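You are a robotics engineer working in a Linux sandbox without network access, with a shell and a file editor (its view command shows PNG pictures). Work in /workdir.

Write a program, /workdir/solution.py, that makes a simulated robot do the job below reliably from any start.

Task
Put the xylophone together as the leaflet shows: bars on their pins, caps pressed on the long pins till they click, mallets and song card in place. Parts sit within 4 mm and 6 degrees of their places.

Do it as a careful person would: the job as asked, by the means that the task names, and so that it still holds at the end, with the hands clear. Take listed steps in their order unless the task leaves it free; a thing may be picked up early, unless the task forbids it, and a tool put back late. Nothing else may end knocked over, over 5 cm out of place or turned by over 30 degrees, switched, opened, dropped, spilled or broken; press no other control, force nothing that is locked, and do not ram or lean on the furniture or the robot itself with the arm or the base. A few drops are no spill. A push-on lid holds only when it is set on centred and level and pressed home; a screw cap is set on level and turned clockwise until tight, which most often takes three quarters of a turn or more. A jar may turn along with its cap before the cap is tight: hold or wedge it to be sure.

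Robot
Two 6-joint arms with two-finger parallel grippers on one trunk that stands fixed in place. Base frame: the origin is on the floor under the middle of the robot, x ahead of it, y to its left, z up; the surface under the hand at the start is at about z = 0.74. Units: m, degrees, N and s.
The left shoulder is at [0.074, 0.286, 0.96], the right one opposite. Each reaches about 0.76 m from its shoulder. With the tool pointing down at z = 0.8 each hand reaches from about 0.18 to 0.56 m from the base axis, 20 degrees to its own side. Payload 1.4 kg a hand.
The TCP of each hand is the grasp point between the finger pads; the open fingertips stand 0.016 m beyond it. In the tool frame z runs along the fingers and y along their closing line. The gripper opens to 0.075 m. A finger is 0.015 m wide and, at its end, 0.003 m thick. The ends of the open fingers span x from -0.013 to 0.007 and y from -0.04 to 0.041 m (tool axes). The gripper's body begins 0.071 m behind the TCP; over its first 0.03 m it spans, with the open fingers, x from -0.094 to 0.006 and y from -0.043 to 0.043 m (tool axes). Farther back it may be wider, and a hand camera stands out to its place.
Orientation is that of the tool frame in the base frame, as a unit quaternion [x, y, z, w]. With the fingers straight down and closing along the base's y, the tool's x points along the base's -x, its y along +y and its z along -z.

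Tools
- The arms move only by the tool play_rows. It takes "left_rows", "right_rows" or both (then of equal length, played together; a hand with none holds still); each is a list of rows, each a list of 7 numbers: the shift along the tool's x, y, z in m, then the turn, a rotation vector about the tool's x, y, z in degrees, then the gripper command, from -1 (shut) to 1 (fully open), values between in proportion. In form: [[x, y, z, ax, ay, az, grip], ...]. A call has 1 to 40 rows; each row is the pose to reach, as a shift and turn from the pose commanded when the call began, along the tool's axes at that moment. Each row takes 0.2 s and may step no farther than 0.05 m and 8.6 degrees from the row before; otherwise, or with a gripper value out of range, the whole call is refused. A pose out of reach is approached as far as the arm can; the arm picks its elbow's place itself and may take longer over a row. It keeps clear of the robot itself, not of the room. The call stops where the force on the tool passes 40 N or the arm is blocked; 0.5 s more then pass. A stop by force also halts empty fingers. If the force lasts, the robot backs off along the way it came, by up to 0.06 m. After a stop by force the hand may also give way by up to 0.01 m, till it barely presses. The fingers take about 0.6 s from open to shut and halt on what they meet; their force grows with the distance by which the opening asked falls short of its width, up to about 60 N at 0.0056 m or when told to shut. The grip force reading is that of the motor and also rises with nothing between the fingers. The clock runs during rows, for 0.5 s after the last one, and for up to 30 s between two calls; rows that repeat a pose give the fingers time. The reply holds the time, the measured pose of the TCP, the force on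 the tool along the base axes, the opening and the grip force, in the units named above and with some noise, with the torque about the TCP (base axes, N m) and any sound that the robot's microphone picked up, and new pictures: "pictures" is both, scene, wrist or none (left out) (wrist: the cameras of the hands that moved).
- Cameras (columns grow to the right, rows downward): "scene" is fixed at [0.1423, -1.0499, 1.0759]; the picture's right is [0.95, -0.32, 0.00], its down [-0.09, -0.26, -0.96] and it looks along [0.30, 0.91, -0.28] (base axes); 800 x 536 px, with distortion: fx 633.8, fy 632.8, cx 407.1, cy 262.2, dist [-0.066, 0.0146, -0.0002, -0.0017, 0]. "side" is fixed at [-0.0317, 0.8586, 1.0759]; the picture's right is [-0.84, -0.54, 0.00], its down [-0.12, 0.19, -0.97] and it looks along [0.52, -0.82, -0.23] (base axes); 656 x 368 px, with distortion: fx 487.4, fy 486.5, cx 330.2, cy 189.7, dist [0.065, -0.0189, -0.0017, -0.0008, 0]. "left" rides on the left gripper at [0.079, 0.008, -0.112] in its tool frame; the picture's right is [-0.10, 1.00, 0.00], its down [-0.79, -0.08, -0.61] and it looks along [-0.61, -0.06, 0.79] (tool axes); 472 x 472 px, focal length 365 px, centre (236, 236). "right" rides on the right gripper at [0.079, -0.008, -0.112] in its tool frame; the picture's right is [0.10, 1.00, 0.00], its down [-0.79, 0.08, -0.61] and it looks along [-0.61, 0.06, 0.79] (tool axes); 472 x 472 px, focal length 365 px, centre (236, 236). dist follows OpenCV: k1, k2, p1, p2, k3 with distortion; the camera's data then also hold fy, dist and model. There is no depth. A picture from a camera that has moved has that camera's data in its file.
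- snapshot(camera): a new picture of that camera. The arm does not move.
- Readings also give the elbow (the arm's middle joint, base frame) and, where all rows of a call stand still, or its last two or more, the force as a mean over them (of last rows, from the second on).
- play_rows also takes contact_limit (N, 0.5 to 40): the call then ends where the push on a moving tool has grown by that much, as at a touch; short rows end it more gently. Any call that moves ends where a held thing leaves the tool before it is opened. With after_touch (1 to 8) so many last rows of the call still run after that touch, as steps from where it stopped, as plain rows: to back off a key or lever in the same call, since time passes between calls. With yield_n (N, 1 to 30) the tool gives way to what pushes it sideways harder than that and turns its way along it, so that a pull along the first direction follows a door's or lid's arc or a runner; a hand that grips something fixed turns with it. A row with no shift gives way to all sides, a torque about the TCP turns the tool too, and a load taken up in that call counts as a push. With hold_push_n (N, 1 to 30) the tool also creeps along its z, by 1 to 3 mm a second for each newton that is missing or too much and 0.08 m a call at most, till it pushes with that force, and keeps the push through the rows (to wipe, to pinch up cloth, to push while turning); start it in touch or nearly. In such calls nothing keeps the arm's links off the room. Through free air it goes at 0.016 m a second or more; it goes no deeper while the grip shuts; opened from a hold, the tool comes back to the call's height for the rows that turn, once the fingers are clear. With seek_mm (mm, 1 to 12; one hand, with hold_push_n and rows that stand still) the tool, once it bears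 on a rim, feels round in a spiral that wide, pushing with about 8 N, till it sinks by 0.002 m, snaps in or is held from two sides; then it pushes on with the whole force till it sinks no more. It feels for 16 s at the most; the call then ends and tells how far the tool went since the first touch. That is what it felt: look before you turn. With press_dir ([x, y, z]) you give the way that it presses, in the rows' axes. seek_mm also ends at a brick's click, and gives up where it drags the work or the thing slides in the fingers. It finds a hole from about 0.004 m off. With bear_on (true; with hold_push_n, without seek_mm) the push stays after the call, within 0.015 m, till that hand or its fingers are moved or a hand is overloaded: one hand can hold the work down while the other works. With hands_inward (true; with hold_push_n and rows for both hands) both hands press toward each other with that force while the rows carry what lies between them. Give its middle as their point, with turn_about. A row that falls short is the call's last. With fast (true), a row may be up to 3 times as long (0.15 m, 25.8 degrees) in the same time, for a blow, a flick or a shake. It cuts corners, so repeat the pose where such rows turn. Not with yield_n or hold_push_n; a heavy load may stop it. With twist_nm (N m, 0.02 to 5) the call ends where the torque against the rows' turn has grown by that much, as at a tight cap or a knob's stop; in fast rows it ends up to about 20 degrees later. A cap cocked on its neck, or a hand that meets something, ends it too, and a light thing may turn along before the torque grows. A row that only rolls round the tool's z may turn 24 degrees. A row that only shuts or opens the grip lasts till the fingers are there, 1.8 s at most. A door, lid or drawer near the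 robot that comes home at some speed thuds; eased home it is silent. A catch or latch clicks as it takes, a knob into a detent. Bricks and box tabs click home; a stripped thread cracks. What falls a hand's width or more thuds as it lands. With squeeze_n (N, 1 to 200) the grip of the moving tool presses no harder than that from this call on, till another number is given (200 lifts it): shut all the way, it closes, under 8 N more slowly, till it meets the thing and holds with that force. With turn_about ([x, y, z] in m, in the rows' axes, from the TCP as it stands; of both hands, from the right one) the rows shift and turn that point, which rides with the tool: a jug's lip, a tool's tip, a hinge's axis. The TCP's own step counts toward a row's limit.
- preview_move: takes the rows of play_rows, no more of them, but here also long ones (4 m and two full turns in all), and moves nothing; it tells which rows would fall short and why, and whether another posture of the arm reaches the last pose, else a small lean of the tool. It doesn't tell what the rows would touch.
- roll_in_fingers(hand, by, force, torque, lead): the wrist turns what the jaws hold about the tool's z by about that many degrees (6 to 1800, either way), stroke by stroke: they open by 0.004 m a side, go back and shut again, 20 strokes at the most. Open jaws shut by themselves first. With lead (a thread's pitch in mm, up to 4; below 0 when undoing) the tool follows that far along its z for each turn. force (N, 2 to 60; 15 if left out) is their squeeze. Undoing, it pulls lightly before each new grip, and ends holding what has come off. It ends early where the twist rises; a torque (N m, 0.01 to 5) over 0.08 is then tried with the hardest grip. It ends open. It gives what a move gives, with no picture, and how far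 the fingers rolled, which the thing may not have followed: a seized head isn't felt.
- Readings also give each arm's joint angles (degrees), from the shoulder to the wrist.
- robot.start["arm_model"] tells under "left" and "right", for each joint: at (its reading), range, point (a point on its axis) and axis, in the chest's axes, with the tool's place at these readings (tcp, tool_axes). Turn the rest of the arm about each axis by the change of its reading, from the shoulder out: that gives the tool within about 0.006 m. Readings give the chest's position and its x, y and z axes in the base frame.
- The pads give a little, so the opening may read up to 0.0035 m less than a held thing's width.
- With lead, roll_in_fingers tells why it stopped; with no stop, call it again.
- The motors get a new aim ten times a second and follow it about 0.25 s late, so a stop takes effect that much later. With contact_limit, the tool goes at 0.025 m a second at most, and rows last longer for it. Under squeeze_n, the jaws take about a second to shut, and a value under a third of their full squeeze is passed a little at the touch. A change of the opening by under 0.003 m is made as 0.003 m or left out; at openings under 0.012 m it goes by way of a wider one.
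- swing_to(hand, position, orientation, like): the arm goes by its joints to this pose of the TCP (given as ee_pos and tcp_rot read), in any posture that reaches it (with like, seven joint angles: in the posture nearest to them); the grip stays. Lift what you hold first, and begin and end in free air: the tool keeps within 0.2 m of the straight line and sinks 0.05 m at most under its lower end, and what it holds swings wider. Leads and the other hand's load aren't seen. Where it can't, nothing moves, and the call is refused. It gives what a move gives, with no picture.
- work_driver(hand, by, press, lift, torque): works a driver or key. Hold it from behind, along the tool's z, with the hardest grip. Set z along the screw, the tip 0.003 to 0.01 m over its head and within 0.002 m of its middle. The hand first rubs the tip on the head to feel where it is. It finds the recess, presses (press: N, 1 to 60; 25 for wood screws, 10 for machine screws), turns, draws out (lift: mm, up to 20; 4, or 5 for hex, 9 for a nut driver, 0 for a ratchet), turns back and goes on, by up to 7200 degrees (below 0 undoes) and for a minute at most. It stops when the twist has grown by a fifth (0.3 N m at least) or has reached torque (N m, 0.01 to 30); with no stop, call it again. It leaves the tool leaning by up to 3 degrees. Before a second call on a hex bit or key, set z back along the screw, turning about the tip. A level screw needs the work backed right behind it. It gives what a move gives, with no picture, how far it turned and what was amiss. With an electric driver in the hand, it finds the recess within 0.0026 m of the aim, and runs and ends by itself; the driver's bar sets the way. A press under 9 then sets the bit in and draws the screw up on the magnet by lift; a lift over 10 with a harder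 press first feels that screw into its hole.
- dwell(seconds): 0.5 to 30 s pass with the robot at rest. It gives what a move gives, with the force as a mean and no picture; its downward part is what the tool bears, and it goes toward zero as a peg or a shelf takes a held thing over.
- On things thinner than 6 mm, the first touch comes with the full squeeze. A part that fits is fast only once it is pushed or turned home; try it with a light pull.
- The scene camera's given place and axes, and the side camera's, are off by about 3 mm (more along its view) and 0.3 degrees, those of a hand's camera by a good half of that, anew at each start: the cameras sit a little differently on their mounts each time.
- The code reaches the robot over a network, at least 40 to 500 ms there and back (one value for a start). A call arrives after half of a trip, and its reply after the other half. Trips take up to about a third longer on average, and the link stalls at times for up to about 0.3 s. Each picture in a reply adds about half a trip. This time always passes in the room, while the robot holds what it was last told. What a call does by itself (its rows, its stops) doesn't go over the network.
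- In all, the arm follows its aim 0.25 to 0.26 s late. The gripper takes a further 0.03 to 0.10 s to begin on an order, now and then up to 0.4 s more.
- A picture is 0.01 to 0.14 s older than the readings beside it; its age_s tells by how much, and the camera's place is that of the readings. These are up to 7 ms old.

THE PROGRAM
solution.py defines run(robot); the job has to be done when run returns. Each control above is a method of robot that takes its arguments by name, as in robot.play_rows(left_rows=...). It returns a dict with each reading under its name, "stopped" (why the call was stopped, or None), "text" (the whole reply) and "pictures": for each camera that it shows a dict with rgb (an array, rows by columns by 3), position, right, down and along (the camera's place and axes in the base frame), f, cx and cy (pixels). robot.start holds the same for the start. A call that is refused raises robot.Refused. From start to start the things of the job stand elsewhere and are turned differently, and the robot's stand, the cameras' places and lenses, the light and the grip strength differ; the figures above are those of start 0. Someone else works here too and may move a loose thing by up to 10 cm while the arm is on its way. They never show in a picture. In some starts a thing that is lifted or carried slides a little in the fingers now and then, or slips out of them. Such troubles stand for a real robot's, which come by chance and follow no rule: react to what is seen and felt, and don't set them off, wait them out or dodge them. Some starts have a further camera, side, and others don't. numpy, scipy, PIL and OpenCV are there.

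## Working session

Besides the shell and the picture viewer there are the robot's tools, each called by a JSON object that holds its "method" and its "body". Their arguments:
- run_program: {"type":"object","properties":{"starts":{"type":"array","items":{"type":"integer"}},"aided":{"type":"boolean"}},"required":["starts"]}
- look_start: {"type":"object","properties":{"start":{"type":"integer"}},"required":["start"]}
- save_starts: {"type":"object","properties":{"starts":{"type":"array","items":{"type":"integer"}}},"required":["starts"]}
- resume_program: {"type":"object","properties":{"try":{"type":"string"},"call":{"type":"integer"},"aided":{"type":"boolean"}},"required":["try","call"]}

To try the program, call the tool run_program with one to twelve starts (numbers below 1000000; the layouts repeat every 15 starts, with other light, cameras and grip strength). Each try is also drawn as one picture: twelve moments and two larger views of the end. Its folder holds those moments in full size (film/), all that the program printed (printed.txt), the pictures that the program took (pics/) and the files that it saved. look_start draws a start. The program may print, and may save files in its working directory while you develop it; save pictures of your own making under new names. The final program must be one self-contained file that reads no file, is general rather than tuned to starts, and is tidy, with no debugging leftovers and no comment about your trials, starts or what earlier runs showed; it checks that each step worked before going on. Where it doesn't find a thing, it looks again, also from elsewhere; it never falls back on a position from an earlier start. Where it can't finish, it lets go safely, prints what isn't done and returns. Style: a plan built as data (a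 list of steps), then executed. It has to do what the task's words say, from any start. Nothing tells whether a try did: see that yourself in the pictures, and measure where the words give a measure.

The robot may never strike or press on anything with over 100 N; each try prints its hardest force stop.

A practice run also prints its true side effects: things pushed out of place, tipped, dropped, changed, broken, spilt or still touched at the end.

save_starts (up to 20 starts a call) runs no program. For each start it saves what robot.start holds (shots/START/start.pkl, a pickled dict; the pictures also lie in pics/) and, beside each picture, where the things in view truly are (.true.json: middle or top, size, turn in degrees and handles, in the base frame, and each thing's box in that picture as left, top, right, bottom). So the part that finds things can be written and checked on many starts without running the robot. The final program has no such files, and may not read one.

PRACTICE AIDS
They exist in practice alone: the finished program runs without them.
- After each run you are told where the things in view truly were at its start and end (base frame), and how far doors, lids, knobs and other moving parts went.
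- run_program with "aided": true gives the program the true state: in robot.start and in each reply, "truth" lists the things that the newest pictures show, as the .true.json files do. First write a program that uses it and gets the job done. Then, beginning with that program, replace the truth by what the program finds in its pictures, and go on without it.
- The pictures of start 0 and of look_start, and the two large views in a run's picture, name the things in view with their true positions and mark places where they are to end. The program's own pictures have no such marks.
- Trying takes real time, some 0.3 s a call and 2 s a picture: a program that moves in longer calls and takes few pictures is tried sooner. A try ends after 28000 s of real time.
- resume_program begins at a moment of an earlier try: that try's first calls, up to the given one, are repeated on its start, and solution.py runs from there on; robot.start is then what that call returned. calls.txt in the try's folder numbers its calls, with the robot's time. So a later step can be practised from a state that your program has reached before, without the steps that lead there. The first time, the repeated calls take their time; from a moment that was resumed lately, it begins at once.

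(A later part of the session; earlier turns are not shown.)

```bash
cd /workdir/dev; cat a_base.py b_things.py
```

```text
"""Puts the toy xylophone together: bars, caps, mallets and song card, in the leaflet's order."""
import cv2
import numpy as np
from scipy.spatial.transform import Rotation as Rot

# ----------------------------------------------------------------------------- geometry

UP = np.array([0.0, 0.0, 1.0])
TABLE = 0.74


def rx(deg):
    c, s = np.cos(np.radians(deg)), np.sin(np.radians(deg))
    return np.array([[1, 0, 0], [0, c, -s], [0, s, c]])


def ry(deg):
    c, s = np.cos(np.radians(deg)), np.sin(np.radians(deg))
    return np.array([[c, 0, s], [0, 1, 0], [-s, 0, c]])


def rz(deg):
    c, s = np.cos(np.radians(deg)), np.sin(np.radians(deg))
    return np.array([[c, -s, 0], [s, c, 0], [0, 0, 1]])


def pose(R=np.eye(3), p=(0, 0, 0)):
    T = np.eye(4)
    T[:3, :3], T[:3, 3] = R, p
    return T


def flat(x, y, yaw=0.0, z=TABLE):
    return pose(rz(yaw), (x, y, z))


def inv(T):
    return pose(T[:3, :3].T, -T[:3, :3].T @ T[:3, 3])


def apply(T, P):
    return np.asarray(P, float) @ T[:3, :3].T + T[:3, 3]


def shifted(T, d):
    return pose(T[:3, :3], T[:3, 3] + d)


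def step6(x):
    """The pose for a shift (m) and a rotation vector (rad)."""
    return pose(cv2.Rodrigues(np.array(x[3:], float))[0], x[:3])


def rotvec(R):
    return Rot.from_matrix(R).as_rotvec()


def vector6(T):
    return np.r_[T[:3, 3], rotvec(T[:3, :3])]


def skew(v):
    return np.array([[0, -v[2], v[1]], [v[2], 0, -v[0]], [-v[1], v[0], 0]])


def adjoint(T):
    A = np.zeros((6, 6))
    A[:3, :3] = A[3:, 3:] = T[:3, :3]
    A[:3, 3:] = skew(T[:3, 3]) @ T[:3, :3]
    return A


def yaw_of(T):
    return np.degrees(np.arctan2(T[1, 0], T[0, 0]))


def levelled(T):
    return flat(*T[:2, 3], yaw_of(T))


def wrap(deg, period=360.0):
    return (deg + period / 2) % period - period / 2


def norm(v):
    return np.linalg.norm(v, axis=-1)


def unit(v):
    return v / (np.linalg.norm(v, axis=-1, keepdims=True) + 1e-12)


def tool_rot(heading, tilt, lean=0.0):
    """Fingers down, the camera behind them; tilt leans the fingers toward the heading."""
    return rz(heading) @ ry(-tilt) @ rx(lean) @ np.diag([-1.0, 1.0, -1.0])


# ----------------------------------------------------------------------------- the arms' kinematics

SIDE = {"left": 1.0, "right": -1.0}
PAN_AXIS = {hand: np.array([0.06, 0.3 * s, 0.96]) for hand, s in SIDE.items()}
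L_SHOULDER, L_UPPER, L_FORE, L_RISE, L_WRIST, L_HAND, L_OFF = 0.02, 0.264, 0.245, 0.06, 0.074, 0.1664, 0.044
LIMITS = np.array([[-148, 173], [-88, 118], [2, 175], [-88, 88], [2, 178], [-118, 118]], float)
STIFFNESS = np.array([80.0, 80.0, 80.0, 10.0, 10.0, 10.0])
TOOL_AXES = np.array([[0, 0, 1.0], [0, 1, 0], [-1, 0, 0]])
MOUNT = {"left": pose(Rot.from_quat([-0.2173, -0.2395, 0.701, 0.6357]).as_matrix(), (0.079, 0.0076, -0.1124)),
         "right": pose(Rot.from_quat([-0.2395, -0.2173, 0.6357, 0.701]).as_matrix(), (0.079, -0.0076, -0.1124))}


def chain(hand, q):
    """The tool's pose, and a point on each joint's axis with that axis."""
    s, p = SIDE[hand], PAN_AXIS[hand]
    R = rz(-s * q[0])
    points, axes = [p], [-s * UP]
    for link, angle in (((L_SHOULDER, 0, 0), q[1]), ((0, 0, L_UPPER), q[2] - 90), ((L_FORE, 0, L_RISE), q[3])):
        p = p + R @ link
        points.append(p)
        axes.append(R[:, 1])
        R = R @ ry(angle)
    p = p + L_WRIST * R[:, 0]
    axes.append(s * R[:, 2])
    R = R @ rz(s * (q[4] - 90))
    axes.append(-s * R[:, 0])
    R = R @ rx(-s * q[5])
    return pose(R @ TOOL_AXES, p + R @ (L_HAND, 0, -L_OFF)), np.array(points + [p, p]), np.array(axes)


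def forward(hand, q):
    return chain(hand, q)[0]


def inverse(hand, T):
    """Joint angles for a tool pose or a stack of them; NaN where it is out of reach."""
    s, R = SIDE[hand], T[..., :3, :3]
    w = T[..., :3, 3] - L_OFF * R[..., 0] - L_HAND * R[..., 2] - PAN_AXIS[hand]
    pan = np.arctan2(w[..., 1], w[..., 0])
    out = np.cos(pan)[..., None] * R[..., 0, :] + np.sin(pan)[..., None] * R[..., 1, :]
    across = np.cos(pan)[..., None] * R[..., 1, :] - np.sin(pan)[..., None] * R[..., 0, :]
    pitch = np.arctan2(-R[..., 2, 2], out[..., 2])
    yaw = np.arcsin(np.clip(across[..., 2], -1, 1))
    normal = np.sin(pitch)[..., None] * out + np.cos(pitch)[..., None] * R[..., 2, :]
    roll = np.arctan2(normal[..., 1], -normal[..., 0])
    r = np.hypot(w[..., 0], w[..., 1]) - L_SHOULDER - L_WRIST * np.cos(pitch)
    h = w[..., 2] + L_WRIST * np.sin(pitch)
    fore = np.hypot(L_FORE, L_RISE)
    c = (r * r + h * h - L_UPPER ** 2 - fore ** 2) / (2 * L_UPPER * fore)
    bend = np.arccos(np.where(np.abs(c) <= 1, c, np.nan))
    shoulder = np.arctan2(r, h) - np.arctan2(fore * np.sin(bend), L_UPPER + fore * np.cos(bend))
    elbow = bend + np.arctan2(L_RISE, L_FORE)
    return np.degrees(np.stack([-s * pan, shoulder, elbow, pitch - shoulder - elbow + np.pi / 2,
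                                s * yaw + np.pi / 2, -s * roll], -1))


def margin(q):
    """Degrees to the nearest joint limit."""
    return np.nan_to_num(np.minimum(q - LIMITS[:, 0], LIMITS[:, 1] - q).min(-1), nan=-999.0)


def jacobian(hand, q):
    T, points, axes = chain(hand, q)
    return np.r_[np.cross(axes, T[:3, 3] - points).T, axes.T]


def gravity_torque(hand, q):
    T, p, axes = chain(hand, q)
    masses = np.array([0, 1.5, 1.0, 0.45, 0.4, 0.7])
    centres = np.array([p[0], (p[1] + p[2]) / 2, (p[2] + p[3]) / 2, (p[3] + p[4]) / 2, p[4],
                        apply(T, (-0.035, 0, -0.1))])
    moments = np.cumsum((masses[:, None] * centres)[::-1], 0)[::-1] - np.cumsum(masses[::-1])[::-1, None] * p
    return -9.81 * (moments[:, 1] * axes[:, 0] - moments[:, 0] * axes[:, 1])


# ----------------------------------------------------------------------------- the things and their shapes

COLOURS = ["red", "orange", "yellow", "green", "teal", "blue", "purple", "pink"]
BAR_WIDTH, BAR_HEIGHT, HOLE_RADIUS = 0.024, 0.011, 0.0034
CAP_RADIUS, CAP_CROWN, CAP_SHOULDER, CAP_HEIGHT = 0.0075, 0.0052, 0.0108, 0.014
BALL_RADIUS, HANDLE_RADIUS, HANDLE_END, MALLET_BALANCE = 0.0105, 0.0055, -0.1435, -0.055
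CARD_HALF = np.array([0.05, 0.002, 0.035])
BOARD_TOP, FELT_TOP, SHORT_PIN_TOP, LONG_PIN_TOP, CAP_SEAT = 0.0138, 0.0357, 0.049, 0.058, 0.049
BARS_V, CRADLES_U, CRADLES_V, CRADLE_FLOOR = 0.015, (-0.126, -0.03, 0.03, 0.126), -0.0937, 0.0243
SLOT, BALL_U = np.array([0.0805, 0.1053, BOARD_TOP]), 0.1525


def bar_length(i):
    return 0.150 - 0.007 * i


def pin_place(i, long):
    """Where pin i stands on the frame. The frame's x runs from the red bar to the pink one."""
    return np.array([-0.14 + 0.04 * i, BARS_V + (0.28 if long else -0.28) * bar_length(i),
                     LONG_PIN_TOP if long else SHORT_PIN_TOP])


class Box:
    def __init__(self, centre, half, yaw=0.0):
        self.T, self.half = pose(rz(yaw), centre), np.array(half, float)
        self.corners = apply(self.T, self.half * [(x, y, z) for x in (-1, 1) for y in (-1, 1) for z in (-1, 1)])

    def distance(self, points):
        """Signed distance of points, which are given in the axes of the box's thing."""
        d = np.abs((points - self.T[:3, 3]) @ self.T[:3, :3]) - self.half
        return norm(np.maximum(d, 0)) + np.minimum(d.max(-1), 0)


def box_edges(box, spacing=0.003):
    """Points on a box's edges, each with the edge's run and the normals of the two faces that meet there."""
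    rows, R = [], box.T[:3, :3].T
    for a in range(3):
        n = int(2 * box.half[a] / spacing + 0.5)
        for t in (np.arange(n) * 2 + 1) / max(n, 1) - 1:
            rows += [(box.T[:3, 3] + t * box.half[a] * R[a] + b * box.half[a - 1] + c * box.half[a - 2], R[a], b, c)
                     for b in (-R[a - 1], R[a - 1]) for c in (-R[a - 2], R[a - 2])]
    return rows


def round_edges(profile, centre=(0, 0, 0), count=24, sides=()):
    """The same for an upright turned shape. The profile runs over its faces, as radius and height.

    sides are further points of the profile, on upright faces, that show where these turn away from the eye.
    """
    profile, rows = np.array([(r, 0, z) for r, z in profile]), []
    normals = np.cross((0, 1, 0), unit(np.diff(profile, axis=0)))
    for angle in np.arange(count) * 360 / count:
        R, before, after = rz(angle), rz(angle - 180 / count), rz(angle + 180 / count)
        rows += [(centre + R @ p, R[:, 1], R @ b, R @ c) for p, b, c in zip(profile[1:], normals, normals[1:])]
        rows += [(centre + R @ (r, 0, z), UP, before[:, 0], after[:, 0]) for r, z in sides]
    return rows


class Outline:
    """Called with an eye, it gives the points that show as edges, their run and their outward way.

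    With creases these include the edges between two faces that the eye sees.
    """

    def __init__(self, material, rows, creases=False):
        self.material, self.rows, self.creases = material, np.array(rows).transpose(1, 0, 2), creases

    def __call__(self, eye):
        point, run, b, c = self.rows
        low, high = np.sort([(unit(eye - point) * normal).sum(1) for normal in (b, c)], 0)
        on = (low < 0) & (high > 0) | self.creases & (low > 0.12)
        return point[on], run[on], (b + c)[on]


class BallOutline:
    def __init__(self, material, radius):
        self.material, self.radius = material, radius

    def __call__(self, eye):
        a = unit(np.cross(eye, (0.6, 0.8, 0.01)))
        b = np.cross(unit(eye), a)
        turn = np.linspace(0, 2 * np.pi, 24, endpoint=False)[:, None]
        out = np.cos(turn) * a + np.sin(turn) * b
        return self.radius * out, np.cross(unit(eye), out), out


class RodOutline:
    """Both sides and the far end of a rod along x."""

    def __init__(self, material, radius, start, end):
        self.material, self.radius, self.end = material, radius, end
        self.axis = np.outer(np.linspace(start, end + 0.004, 28), (1, 0, 0))

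    def __call__(self, eye):
        x = np.array([1.0, 0, 0])
        side = unit(np.cross(eye, x))
        rim = np.cross(x, side) * np.sign(eye[0] - self.end) * self.radius + self.end * x
        n = len(self.axis)
        return (np.r_[self.axis + self.radius * side, self.axis - self.radius * side,
                      rim + np.outer((-0.001, 0, 0.001), side)],
                np.array([x] * 2 * n + [side] * 3), np.array([side] * n + [-side] * n + [-x] * 3))


def ring(radius, z, n=24):
    turn = np.linspace(0, 2 * np.pi, n, endpoint=False)
    return np.c_[radius * np.cos(turn), radius * np.sin(turn), np.full(n, z)]


class Thing:
    """Something on the table, at the pose T, which boxes bound. seat is its pose on the frame once it is there.

    A camera finds it by its outlines, which go by colour, and from near by its details, which go by contrast.
    Where colour fails, its edges go by contrast alone. While it is lost, T is where it last was.
    """

    def __init__(self, name, kind, boxes, outlines=(), details=(), edges=(), index=0):
        self.name, self.kind, self.index, self.boxes = name, kind, index, boxes
        self.outlines, self.details, self.edges = list(outlines), list(details), list(edges)
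        self.T, self.seat, self.lost = None, None, True

    @property
    def loose(self):
        return self.kind in ("bar", "cap", "mallet") and self.seat is None

    def lose(self):
        self.lost, self.seat = True, None


def make_bar(i):
    box = Box((0, 0, BAR_HEIGHT / 2), (bar_length(i) / 2, BAR_WIDTH / 2, BAR_HEIGHT / 2))
    holes = [row for x in (-0.28, 0.28) for row in round_edges(
        [(0.01, BAR_HEIGHT), (HOLE_RADIUS, BAR_HEIGHT), (HOLE_RADIUS, 0)], (x * bar_length(i), 0, 0), 20)]
    return Thing(COLOURS[i] + " bar", "bar", [box], [Outline(COLOURS[i], box_edges(box))],
                 [Outline(None, holes, True)], [Outline(None, box_edges(box))], i)


def make_cap(i):
    box = Box((0, 0, CAP_HEIGHT / 2), (CAP_RADIUS, CAP_RADIUS, CAP_HEIGHT / 2))
    profile = [(0, 0), (CAP_RADIUS, 0), (CAP_RADIUS, CAP_SHOULDER), (CAP_CROWN, CAP_HEIGHT), (0, CAP_HEIGHT)]
    sides = [(CAP_RADIUS, z) for z in np.linspace(0.002, CAP_SHOULDER - 0.001, 4)]
    bright = round_edges([(0, CAP_SHOULDER - 0.001), (CAP_RADIUS, CAP_SHOULDER), (0, CAP_SHOULDER + 0.001)])
    return Thing(f"cap {i + 1}", "cap", [box], [Outline("white", bright)], (),
                 [Outline(None, round_edges(profile, count=36, sides=sides)), Outline(None, round_edges(profile[1:], count=24), True)], i)


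def make_mallet(i):
    boxes = [Box((0, 0, 0), [BALL_RADIUS] * 3),
             Box((HANDLE_END / 2, 0, 0), (-HANDLE_END / 2, HANDLE_RADIUS, HANDLE_RADIUS))]
    outlines, edges = ([BallOutline(ball, BALL_RADIUS), RodOutline(handle, HANDLE_RADIUS, -0.022, HANDLE_END)]
                       for ball, handle in (("red", "wood"), (None, None)))
    return Thing(f"mallet {i + 1}", "mallet", boxes, outlines, (), edges, i)


def make_card():
    box = Box((0, 0, CARD_HALF[2]), CARD_HALF)
    ends = [row for row in box_edges(box, 0.0008) if abs(row[1][1]) > 0.5]
    return Thing("song card", "card", [box], [Outline("white", box_edges(box))], [Outline(None, ends, True)],
                 [Outline(None, box_edges(box))])


def slot_boxes(x, y, z):
    return [Box((x, y + s * 0.0057, z + 0.0068), (0.035, 0.0032, 0.0068)) for s in (-1, 1)] + \
           [Box((x + s * 0.0554, y, z + 0.0046), (0.0028, 0.0087, 0.0046)) for s in (-1, 1)]


def make_frame():
    board = Box((0, 0, 0.0082), (0.175, 0.12, 0.0056))
    rails = [Box((0, BARS_V + s * 0.0353, 0.0247), (0.165, 0.007, 0.011), -s * 2.81) for s in (-1, 1)]
    felts = [Box(rail.T[:3, 3] + 0.0103 * UP, (0.165, 0.007, 0.0007), yaw_of(rail.T)) for rail in rails]
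    blocks = slot_boxes(*SLOT) + [Box((u, CRADLES_V + s * 0.0105, 0.0234), (0.005, 0.0035, 0.0096))
                                  for u in CRADLES_U for s in (-1, 1)]
    floors = [Box((u, CRADLES_V, 0.0185), (0.005, 0.007, 0.0048)) for u in CRADLES_U]
    tips = [pin_place(i, long) for i in range(8) for long in (False, True)]
    pins = [Box(tip * (1, 1, 0.5), (0.002, 0.002, tip[2] / 2)) for tip in tips]
    pin_edges = [row for tip in tips for row in round_edges([(0.0024, -0.0024), (0.0012, 0), (0, 0)], tip, 12,
                                                            [(0.0024, z) for z in np.linspace(-0.0025, -0.01, 6)])]
    outlines = [Outline("warm", box_edges(board, 0.006)), Outline("felt", [r for f in felts for r in box_edges(f, 0.004)])]
    details = [Outline(None, pin_edges), Outline(None, [row for box in blocks for row in box_edges(box, 0.004)], True)]
    return Thing("frame", "frame", [board, *rails, *blocks, *floors, *pins], outlines, details)


def make_stand():
    base = Box((0, 0, 0.003), (0.0675, 0.025, 0.003))
    return Thing("card stand", "fixture", [base] + slot_boxes(0, 0, 0.006), [Outline("warm", box_edges(base))])


def make_rack():
    base = Box((0, 0, 0.003), (0.0575, 0.0425, 0.003))
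    posts = [Box((x, 0, 0.013), (0.01, 0.04, 0.013)) for x in (-0.046, 0.046)]
    return Thing("mallet rack", "fixture", [base] + posts, [Outline("warm", box_edges(base))])


def make_leaflet():
    """It leans back from its foot, along its x."""
    return Thing("leaflet", "fixture", [Box((0.09 + 0.025 * k, 0, 0.045 * k + 0.0225), (0.1, 0.23, 0.0225)) for k in range(6)])


def seat_of(thing, place=None):
    """Where a thing belongs, in the frame's axes. place is the number of a cap's pin or a mallet's cradles."""
    place = thing.index if place is None else place
    if thing.kind == "bar":
        return flat(pin_place(place, True)[0], BARS_V, 90, FELT_TOP)
    if thing.kind == "cap":
        return flat(*pin_place(place, True)[:2], 0, CAP_SEAT)
    if thing.kind == "mallet":
        return flat(0, CRADLES_V, 180 * place, CRADLE_FLOOR + HANDLE_RADIUS) @ pose(p=(BALL_U, 0, 0))
    return pose(p=SLOT)
```

```bash
cd /workdir/dev; cat c_vision.py
```

```text
# ----------------------------------------------------------------------------- pictures

# Material: lowest and highest hue in degrees, and least saturation, with the table balanced to grey.
MATERIALS = {"red": (-8, 9, 0.42), "orange": (15, 30, 0.67), "yellow": (41, 63, 0.53), "green": (86, 120, 0.28),
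             "teal": (163, 187, 0.27), "blue": (202, 229, 0.3), "purple": (252, 294, 0.22), "pink": (-42, -8, 0.19),
             "felt": (-12, 12, 0.3), "wood": (28, 62, 0.2), "warm": (14, 64, 0.24)}
IN_GLARE = {"red": (-7, 7, 0.24), "orange": (10, 21, 0.28), "green": (82, 115, 0.2), "teal": (145, 185, 0.17)}
SCATTER = np.random.default_rng(0).standard_normal((1500, 6)) * (np.arange(1500) > 0)[:, None]


def ramp(x, low, high):
    return np.clip((x - low) / (high - low), 0, 1)


def hue_and_saturation(rgb):
    hsv = cv2.cvtColor(rgb, cv2.COLOR_RGB2HSV)
    return (hsv[..., 0] + 50) % 360 - 50, hsv[..., 1] * hsv[..., 2] / (hsv[..., 2] + 3)


def likeness(hue, saturation, material):
    return np.max([ramp(np.minimum(hue - low, high - hue), -2, 2) * ramp(saturation, least - 0.04, least + 0.04)
                   for low, high, least in (table[material] for table in (MATERIALS, IN_GLARE) if material in table)], 0)


def finger_hulls(opening):
    """Convex point sets, in the tool frame, that cover the fingers and the gripper's body."""
    hulls = []
    for s in (-1, 1):
        tip, middle, top = ([(x, s * (opening / 2 + y), z) for x in (back, 0.006) for y in (0, thick)]
                            for back, thick, z in ((-0.006, 0.003, 0.016), (-0.029, 0.008, -0.008), (-0.08, 0.029, -0.06)))
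        hulls += [tip + middle, middle + top]
    return hulls + [[(x, y, z) for x in (-0.094, 0.007) for y in (-0.05, 0.05) for z in (-0.062, -0.11)]]


class Look:
    """One picture of a hand camera, with the joint angles that it was taken at."""

    def __init__(self, arm, picture, opening):
        self.arm, self.raw = arm, np.asarray(picture["rgb"])
        self.f, self.centre = picture["f"], np.array([picture["cx"], picture["cy"]]) - 0.3
        self.size = np.array(self.raw.shape[1::-1])
        axes = Rot.from_matrix(np.array([picture[k] for k in ("right", "down", "along")]).T).as_matrix()
        self.q = inverse(arm.hand, pose(axes, picture["position"]) @ inv(MOUNT[arm.hand]))
        self.slack = arm.slack
        self.gripper = np.zeros(self.raw.shape[:2], np.uint8)
        for hull in finger_hulls(opening):
            self.paint(self.gripper, apply(inv(MOUNT[arm.hand]), hull))
        self.gripper[int(self.centre[1] + 0.42 * self.f):] = 1
        self.gripper = cv2.dilate(self.gripper, np.ones((13, 13), np.uint8))
        self.camera = arm.camera(self.q, self.slack)

    @property
    def rgb(self):
        return self.raw * self.arm.balance

    def pixels(self, X):
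        return X[..., :2] / np.maximum(X[..., 2:], 0.01) * self.f + self.centre

    def project(self, points):
        return self.pixels(apply(inv(self.camera), points))

    def on_plane(self, uv, z):
        rays = np.c_[(np.asarray(uv, float) - self.centre) / self.f, np.ones(len(uv))] @ self.camera[:3, :3].T
        return self.camera[:3, 3] + rays * (z - self.camera[2, 3]) / np.minimum(rays[:, 2:], -0.02)

    def paint(self, mask, X):
        if X[:, 2].max() > 0.02:
            cv2.fillConvexPoly(mask, cv2.convexHull(np.round(self.pixels(X)).astype(np.int32)), 1)

    def covered(self, things):
        """The pixels that the gripper or these things hide."""
        if not things:
            return self.gripper
        mask = np.zeros_like(self.gripper)
        for thing in things:
            for box in thing.boxes:
                self.paint(mask, apply(inv(self.camera) @ thing.T, box.corners))
        return cv2.dilate(mask, np.ones((7, 7), np.uint8)) | self.gripper

    def clear(self, uv, mask, border=4):
        ok = (uv.min(-1) > border) & ((self.size - uv).min(-1) > border + 1)
        ok[ok] = mask[np.round(uv[ok][:, 1]).astype(int), np.round(uv[ok][:, 0]).astype(int)] == 0
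        return ok

    def table_pixels(self):
        uv = np.stack(np.meshgrid(*[np.arange(8, n - 8, 8) for n in self.size]), -1).reshape(-1, 2)
        where, rgb = self.on_plane(uv, TABLE), self.raw[uv[:, 1], uv[:, 0]] + 1.0
        return rgb[self.clear(uv, self.gripper) & (np.abs(where[:, :2] - (0.44, 0.1)) < (0.24, 0.55)).all(1)
                   & (np.ptp(rgb, axis=1) < 0.25 * rgb.max(1))]

    def table_level(self):
        rgb = self.table_pixels()
        return np.median(rgb) if len(rgb) > 20 else 140.0

    def sample(self, uv):
        uv = uv.astype(np.float32)
        return cv2.remap(self.raw, uv[..., 0], uv[..., 1], cv2.INTER_LINEAR,
                         borderMode=cv2.BORDER_REPLICATE) * self.arm.balance


def find_edges(look, uv, normal, reach, material, mask):
    """How far along each normal the material ends, in pixels; NaN where it shows no clean edge."""
    steps = np.arange(-reach - 3, reach + 4)
    line = uv[:, None] + steps[:, None] * normal[:, None]
    along = normal[:, None, ::-1] * (1, -1)
    colour = (look.sample(line) + look.sample(line + along) + look.sample(line - along)) / 3
    hue, saturation = hue_and_saturation(colour)
    if material == "white":
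        level = np.log(colour.min(-1) + 10)
        score = np.minimum(4 * (level[:, 1:-5] - level[:, 5:-1]), 1) * (saturation[:, 1:-5] < 0.22)
        score += 0.5 * (level[:, 2:-4] - level[:, 4:-2]) * (score > 0)
    else:
        like = likeness(hue, saturation, material)
        score = (like[:, :-6] + like[:, 1:-5] + like[:, 2:-4] - like[:, 4:-2] - like[:, 5:-1] - like[:, 6:]) / 3
    free = look.clear(line, mask, 1)
    score = score * (free[:, :-6] & free[:, 6:])
    best = np.argmax(score - 0.25 * np.abs(steps[3:-3]) / reach, 1)
    rows = np.arange(len(uv))
    window = colour[rows[:, None], best[:, None] + np.arange(7)]
    inside, outside = window[:, :2].mean(1), window[:, -2:].mean(1)
    if material == "white":
        slope = np.maximum(-np.diff(window.min(-1), axis=1), 0) ** 2
        offset = slope @ np.arange(-2.5, 3) / (slope.sum(1) + 1e-6)
    else:
        apart = inside - unit(outside) * (inside * unit(outside)).sum(1, keepdims=True)
        share = (window * apart[:, None]).sum(-1) / ((apart * apart).sum(1)[:, None] + 1e-6)
        offset = np.clip(share[:, 1:-1], 0, 1).sum(1) - 2.5
    return np.where(score[rows, best] > 0.55, steps[3:-3][best] + offset, np.nan)


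def contrast(look, uv, normal):
    """How much the colour changes across these pixels."""
    a, b = (np.log(look.sample(uv + side * normal) + 15) for side in (-0.75, 0.75))
    return norm(a - b)


def find_contrast(look, uv, normal, reach):
    """How far along each normal the nearest strong edge of any kind lies; NaN where there is none."""
    steps = np.arange(-reach - 0.5, reach + 1, 0.5)
    strength = contrast(look, uv[:, None] + steps[:, None] * normal[:, None], normal[:, None])
    best = 1 + np.argmax((strength * (1 - 0.5 * (steps / reach) ** 2))[:, 1:-1], 1)
    before, peak, after = (strength[np.arange(len(uv)), best + k] for k in (-1, 0, 1))
    offset = steps[best] + 0.25 * (before - after) / (before - 2 * peak + after - 1e-9)
    return np.where((peak > 0.1) & (peak >= np.maximum(before, after)), offset, np.nan)


def hidden(points, eye, boxes):
    """Which points lie behind one of the boxes, given as pose and half size, as seen from the eye."""
    T, half = np.array([inv(T) for T, _ in boxes]), np.array([half for _, half in boxes])[:, None]
    start = np.einsum("bij,nj->bni", T[:, :3, :3], points) + T[:, None, :3, 3]
    way = (T[:, :3, :3] @ eye + T[:, :3, 3])[:, None] - start + 1e-12
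    first, last = np.sort([(-half - start) / way, (half - start) / way], 0)
    return (np.maximum(first.max(-1), 0) < np.minimum(last.min(-1), 1)).any(0)


class Fit:
    """A thing as one picture shows it: its pose in the camera, how sure that is, and how much of it was seen."""

    def __init__(self, look, thing, in_camera, information, seen, expected):
        self.look, self.thing, self.in_camera, self.information = look, thing, in_camera, information
        self.seen, self.share = seen, seen / max(expected, 1)
        self.T = look.camera @ in_camera


def project_outline(look, outline, Z):
    """The points of an outline that lie before the camera, their pixels and their outward normals there."""
    points, run, out = outline(inv(Z)[:3, 3])
    uv = look.pixels(apply(Z, points))
    normal = unit(look.pixels(apply(Z, points + 1e-4 * run)) - uv)[:, ::-1] * (1, -1)
    normal *= np.where(((look.pixels(apply(Z, points + 1e-4 * out)) - uv) * normal).sum(1, keepdims=True) < 0, -1, 1)
    depth = apply(Z, points)[:, 2]
    ok = (depth > 0.04) & (depth < (1.0 if outline.material else 0.26))
    return points[ok], uv[ok], normal[ok]


def visible(look, thing, outline, Z, others, mask):
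    """The same, without the points that are hidden."""
    points, uv, normal = project_outline(look, outline, Z)
    ok = look.clear(uv + 3 * normal, mask) & look.clear(uv - 3 * normal, mask)
    if outline.material is None:
        ok = look.clear(uv, look.gripper * (thing.kind != "cap"))
        boxes = [(box.T, box.half - 0.0006) for box in thing.boxes if thing.kind == "frame"]
        boxes += [(inv(look.camera @ Z) @ other.T @ box.T, box.half + 0.001) for other in others for box in other.boxes]
        if boxes and ok.any():
            ok[ok] = ~hidden(points[ok], inv(Z)[:3, 3], boxes)
    return points[ok], uv[ok], normal[ok]


def match_outline(look, thing, outline, Z, reach, others, mask):
    """Rows of a model point, the pixel where it is found or NaN, the normal, and whether that went by colour."""
    points, uv, normal = visible(look, thing, outline, Z, others, mask)
    if not len(points):
        return np.zeros((0, 8))
    offset = (find_edges(look, uv, normal, reach, outline.material, mask) if outline.material
              else find_contrast(look, uv, normal, reach))
    return np.c_[points, uv + offset[:, None] * normal, normal, np.full(len(uv), outline.material is not None)]


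def best_pose(look, points, normal, Z, covariance):
    """The pose, near Z as the covariance has it, at which these points meet most edges."""
    best = np.zeros(6)
    for scale in (1.3, 0.3) if len(points) else ():
        tried = best + scale * SCATTER
        moves = tried @ np.linalg.cholesky(covariance).T
        uv = look.pixels(apply(Z, points + moves[:, None, :3] + np.cross(moves[:, None, 3:], points)))
        k = np.argmax(5 * np.minimum(contrast(look, uv, normal[None]), 0.2).sum(1) - 0.5 * (tried ** 2).sum(1))
        best = tried[k]
    return Z @ step6(np.linalg.cholesky(covariance) @ best)


def fit_thing(look, thing, T, spread, reaches=(10, 5, 3), others=(), by_colour=True):
    """Moves the pose T until the thing's edges lie on the picture's. The others may hide parts of it.

    spread is the covariance of T, or its six standard deviations, in the thing's own axes.
    """
    prior = np.linalg.inv(spread if np.ndim(spread) == 2 else np.diag(np.square(spread)))
    mask = look.covered(others)
    Z = start = inv(look.camera) @ T
    swell, information, searched = 0.0, np.zeros((6, 6)), False
    fine = thing.details + thing.edges * (not by_colour)
    for reach in reaches:
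        if reach <= 4 and fine and not searched:
            points, _, normal = map(np.concatenate, zip(*[visible(look, thing, o, Z, others, mask) for o in fine]))
            Z, searched = best_pose(look, points, normal, Z, np.linalg.inv(prior + 0.1 * information)), True
        outlines = thing.outlines * by_colour + fine * (reach <= 4)
        expected = np.concatenate([match_outline(look, thing, o, Z, reach, others, mask) for o in outlines])
        matches = expected[np.isfinite(expected[:, 3])]
        if len(matches) < 8:
            return None
        points, target, normal, coloured = matches[:, :3], matches[:, 3:5], matches[:, 5:7], matches[:, 7]
        for scale in np.geomspace(max(reach / 2, 1.0), max(reach / 8, 0.7), 5):
            X = apply(Z, points)
            miss = ((look.pixels(X) - target) * normal).sum(1) + swell * coloured
            slope = np.c_[normal, -(normal * X[:, :2]).sum(1) / X[:, 2]] * look.f / X[:, 2:] @ Z[:3, :3]
            J = np.c_[slope, np.cross(points, slope), coloured]
            weight = 1 / (1 + (miss / scale) ** 2) ** 2
            H = J.T @ (J * weight[:, None]) + np.diag([0] * 6 + [8.0])
            gradient = J.T @ (weight * miss) + np.r_[prior @ vector6(inv(start) @ Z), 8.0 * swell]
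            move = -np.linalg.solve(H + np.pad(prior, (0, 1)), gradient)
            Z, swell = Z @ step6(move[:6]), swell + move[6]
        information = H[:6, :6] - np.outer(H[:6, 6], H[6, :6]) / H[6, 6]
    fit = Fit(look, thing, Z, information, int((np.abs(miss[coloured == by_colour]) < 1.3).sum()),
              (expected[:, 7] == by_colour).sum())
    fit.debug = (points, target, normal, coloured, miss, swell)  # dev
    fit.by_colour, fit.fine = by_colour, (int((np.abs(miss[coloured == 0]) < 1.3).sum()), int((expected[:, 7] == 0).sum()))  # dev
    return fit


def recognise(look, thing, T, spread, others=()):
    """The fit of a thing close to the camera, by colour or, where that is spoilt, by contrast; None if it isn't near T."""
    fits = [fit_thing(look, thing, T, spread, (14, 7, 4, 3), others)] if thing.kind != "cap" else []
    if not any(fit and fit.share > 0.75 for fit in fits):
        fits.append(fit_thing(look, thing, T, spread, (3, 2), others, False))
    return max((fit for fit in fits if fit and fit.share > 0.5), key=lambda fit: fit.share, default=None)


# ----------------------------------------------------------------------------- the table from above

CELL, GRID_ORIGIN, GRID_SHAPE = 0.003, np.array([0.15, -0.75]), (550, 250)
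CELLS = GRID_ORIGIN + CELL * np.stack(np.meshgrid(np.arange(GRID_SHAPE[1]), np.arange(GRID_SHAPE[0])), -1)


def from_above(look, height):
    """A picture laid onto a level plane: the cells that it covers, their colours, and how well it sees each."""
    first = np.maximum(((look.camera[1::-1, 3] - GRID_ORIGIN[::-1] - 0.6) / CELL).astype(int), 0)
    region = np.s_[first[0]:first[0] + int(1.2 / CELL), first[1]:]
    C = inv(look.camera)
    X = CELLS[region].astype(np.float32) @ C[:3, :2].T.astype(np.float32) + np.float32(apply(C, UP * (TABLE + height)))
    uv, distance = look.pixels(X), norm(X)
    seen = look.clear(uv, look.gripper, 2) & (X[..., 2] > 0.03) & (distance < 0.65)
    return region, look.sample(uv), seen * (look.camera[2, 3] - TABLE - height) / distance ** 4


class TopView:
    """What several pictures show on a level plane."""

    def __init__(self, looks, height):
        rows, numbers = [], np.arange(np.prod(GRID_SHAPE)).reshape(GRID_SHAPE)
        for look in looks:
            region, rgb, weight = from_above(look, height)
            seen = weight > 0
            rows.append([numbers[region][seen], weight[seen], rgb.min(-1)[seen] / look.table_level()]
                        + [part[seen] for part in hue_and_saturation(rgb)])
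        self.cells, self.weight, self.white, self.hue, self.saturation = map(np.concatenate, zip(*rows))

    def average(self, like):
        """From -1 for no to 1 for yes, for each cell; 0 where no picture saw it."""
        total, weight = (np.bincount(self.cells, w, np.prod(GRID_SHAPE)) for w in (self.weight * (2 * like - 1), self.weight))
        return np.float32(total / (weight + 0.2)).reshape(GRID_SHAPE)

    def of(self, *materials):
        return self.average(np.max([ramp(self.white, 1.2, 1.4) if m == "white" else likeness(self.hue, self.saturation, m)
                                    for m in materials], 0))


def footprint(thing, grow=0.0, T=None):
    """The cells under a thing."""
    mask = np.zeros(GRID_SHAPE, np.uint8)
    for box in thing.boxes:
        corners = apply(thing.T if T is None else T, Box(box.T[:3, 3], box.half + grow, yaw_of(box.T)).corners)
        cv2.fillConvexPoly(mask, cv2.convexHull(np.round((corners[:, :2] - GRID_ORIGIN) / CELL).astype(np.int32)), 1)
    return mask > 0


def search_shape(layers, angles, allowed=None, count=1):
    """Best level poses for a pattern. Each layer is an evidence map, a box in the pattern, a rim and a weight."""
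    radius = int(max(norm(box.corners[:, :2]).max() + rim for _, box, rim, _ in layers) / CELL) + 1
    grid = CELL * np.stack(np.meshgrid(np.arange(-radius, radius + 1), np.arange(-radius, radius + 1), [0]), -1)[:, :, 0]
    best, best_angle = np.full(GRID_SHAPE, -9.0), np.zeros(GRID_SHAPE)
    for angle in angles:
        score = 0
        for layer, box, rim, weight in layers:
            local = (grid @ rz(angle) - box.T[:3, 3]) @ box.T[:3, :3]
            outside = (np.abs(local[..., :2]) - box.half[:2]).max(-1)
            inner, band = ramp(outside, CELL / 2, -CELL / 2), 1.0 * ((outside > CELL / 2) & (outside < rim))
            kernel = inner / inner.sum() - band / max(band.sum(), 1)
            score = score + weight / 2 * cv2.filter2D(layer, -1, kernel, borderType=cv2.BORDER_CONSTANT)
        best_angle[score > best] = angle
        best = np.maximum(best, score)
    if allowed is not None:
        best[~allowed] = -9
    found = []
    for _ in range(count):
        cell = np.unravel_index(best.argmax(), GRID_SHAPE)
        found.append((best[cell], flat(*CELLS[cell], best_angle[cell])))
        best[norm(CELLS - CELLS[cell]) < 0.02] = -9
    return found


def cap_evidence(looks, height=0.012):
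    """For each cell, how much brighter a white disc there is than most of what lies around it."""
    total, weights = np.zeros(GRID_SHAPE), np.full(GRID_SHAPE, 0.2)
    around = np.round(ring(0.014, 0, 8)[:, :2] / CELL).astype(int)
    for look in looks:
        region, rgb, weight = from_above(look, height)
        rgb = cv2.blur(rgb, (3, 3))
        white = rgb.min(-1)
        rim = np.sort([np.roll(white, tuple(d), (0, 1)) for d in around], 0)[-3]
        weight = weight * cv2.erode((weight > 0).astype(np.uint8), np.ones((5, 5), np.uint8))
        brighter = white / np.maximum(rim, 0.8 * look.table_level()) - 1
        total[region] += weight * np.clip(brighter, 0, 0.4) * (hue_and_saturation(rgb)[1] < 0.15)
        weights[region] += weight
    return total / weights


# ----------------------------------------------------------------------------- calibration

# What an arm's readings leave out: joint offsets, its foot's pose, its camera's pose, sag per N m, and backlash.
ERROR_MEAN = np.r_[np.zeros(8), -0.003, np.radians([0, -0.85, 0]), np.zeros(6),
                   np.radians([0, 0.08, 0, 0.3, 0, 0]), np.radians([-0.09, -0.07, -0.02, -0.06, -0.19, -0.13])]
ERROR_SPREAD = np.r_[np.radians([0.5, 1, 1.5, 3, 2, 3]), 0.011, 0.004, 0.005, np.radians([0.3, 0.4, 0.1]),
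                     [0.002] * 3, np.radians([0.2] * 3), np.radians([0.01, 0.08, 0.2, 0.6, 0.6, 0.5]),
                     np.radians([0.05] * 6)]
VIEW_NOISE = np.diag(np.r_[[0.0004] * 3, np.radians([0.1] * 3)] ** 2)
LEVEL_MOVES = np.eye(6)[:, [0, 1, 5]]


class ArmModel:
    """Tells where an arm's tool and camera truly are for given readings. slack is each joint's last way, -1 to 1."""

    def __init__(self, hand):
        self.hand, self.errors = hand, ERROR_MEAN.copy()
        self.slack, self.balance = np.zeros(6), np.ones(3, np.float32)

    def foot(self):
        return pose(p=PAN_AXIS[self.hand]) @ step6(self.errors[6:12]) @ pose(p=-PAN_AXIS[self.hand])

    def bend(self, q, slack):
        e = self.errors
        return np.degrees(e[:6] + e[18:24] * gravity_torque(self.hand, q) + e[24:] * slack)

    def tool(self, q, slack=0.0):
        return self.foot() @ forward(self.hand, q + self.bend(q, slack))

    def camera(self, q, slack=0.0):
        return self.tool(q, slack) @ self.mount()

    def mount(self):
        return MOUNT[self.hand] @ step6(self.errors[12:18])

    def camera_slopes(self, q, slack):
        """How the camera moves with each of the errors, as twists in the base frame."""
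        _, points, axes = chain(self.hand, q + self.bend(q, slack))
        joints = adjoint(self.foot()) @ np.r_[np.cross(points, axes).T, axes.T]
        return np.c_[joints, adjoint(pose(p=PAN_AXIS[self.hand])), adjoint(self.camera(q, slack)),
                     joints * gravity_torque(self.hand, q), joints * slack]

    def angles(self, T, slack=0.0):
        """The readings at which the tool truly has the pose T."""
        bent = q = inverse(self.hand, inv(self.foot()) @ T)
        for _ in range(2):
            q = bent - self.bend(q, slack)
        return q


def fit_weight(fit):
    """A fit's information once the unsteadiness of the arm is allowed for."""
    A = adjoint(inv(fit.in_camera))
    return np.linalg.solve(np.eye(6) + fit.information @ A @ VIEW_NOISE @ A.T, fit.information)


def calibrate(arms, fits):
    """Adjusts the arms' errors, and the poses of the things lying flat on the table, to agree with all fits."""
    things = list({fit.thing.name: fit.thing for fit in fits}.values())
    n = len(ERROR_SPREAD)
    size = n * len(arms) + 3 * len(things)
    weights = [fit_weight(fit) for fit in fits]
    for scale in (3000.0, 1000.0, 300.0, 100.0, 30.0, 30.0):
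        prior = np.r_[np.tile(ERROR_SPREAD ** -2, len(arms)), np.ones(3 * len(things))]
        H = np.diag(prior)
        gradient = prior * np.r_[np.concatenate([a.errors - ERROR_MEAN for a in arms]), np.zeros(3 * len(things))]
        views = {v: (v.arm.camera(v.q, v.slack), v.arm.camera_slopes(v.q, v.slack)) for v in {f.look for f in fits}}
        for fit, weight in zip(fits, weights):
            camera, slopes = views[fit.look]
            miss = vector6(inv(camera @ fit.in_camera) @ fit.thing.T)
            J = np.zeros((6, size))
            J[:, n * arms.index(fit.look.arm):][:, :n] = -adjoint(inv(fit.thing.T)) @ slopes
            J[:, n * len(arms) + 3 * things.index(fit.thing):][:, :3] = LEVEL_MOVES
            fit.miss = miss @ weight @ miss
            weight = weight / (1 + fit.miss / scale)
            H += J.T @ weight @ J
            gradient += J.T @ weight @ miss
        move = -np.linalg.solve(H, gradient)
        for k, arm in enumerate(arms):
            arm.errors = arm.errors + move[n * k:][:n]
        for k, thing in enumerate(things):
            thing.T = thing.T @ step6(LEVEL_MOVES @ move[n * len(arms) + 3 * k:][:3])


def balance_colours(arm, looks):
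    """Finds the gains that make the table grey in this arm's camera."""
    rgb = np.concatenate([look.table_pixels() for look in looks if look.arm is arm])
    arm.balance = np.float32(1 / np.median(rgb / rgb.mean(1, keepdims=True), 0))


def first_bar_fits(look, bars):
    """Fits of the bars that lie wholly in a picture, needing only a rough idea of where the camera is."""
    hue, saturation = hue_and_saturation(cv2.GaussianBlur(look.rgb, (0, 0), 1.0))
    edge = cv2.dilate(np.pad(look.gripper[3:-3, 3:-3], 3, constant_values=1), np.ones((3, 3), np.uint8)) > 0
    fits = []
    for bar in bars:
        blobs = (likeness(hue, saturation, COLOURS[bar.index]) > 0.5).astype(np.uint8)
        count, labels, stats, _ = cv2.connectedComponentsWithStats(blobs)
        for k in range(1, count):
            if stats[k, cv2.CC_STAT_AREA] < 400 or edge[labels == k].any():
                continue
            points = look.on_plane(np.argwhere(labels == k)[:, ::-1], TABLE + BAR_HEIGHT / 2)
            (x, y), (a, b), angle = cv2.minAreaRect(points[:, :2].astype(np.float32))
            if 0.65 < max(a, b) / bar_length(bar.index) < 1.5 and min(a, b) < 0.06 and 0.1 < x < 0.95:
                T = flat(x, y, angle + 90 * (b > a))
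                fit = fit_thing(look, bar, T, [0.04] * 3 + [0.08] * 3, (20, 10, 5, 3))
                if fit and fit.share > 0.75 and abs(fit.T[2, 3] - TABLE) < 0.05:
                    fits.append(fit)
    return fits
```

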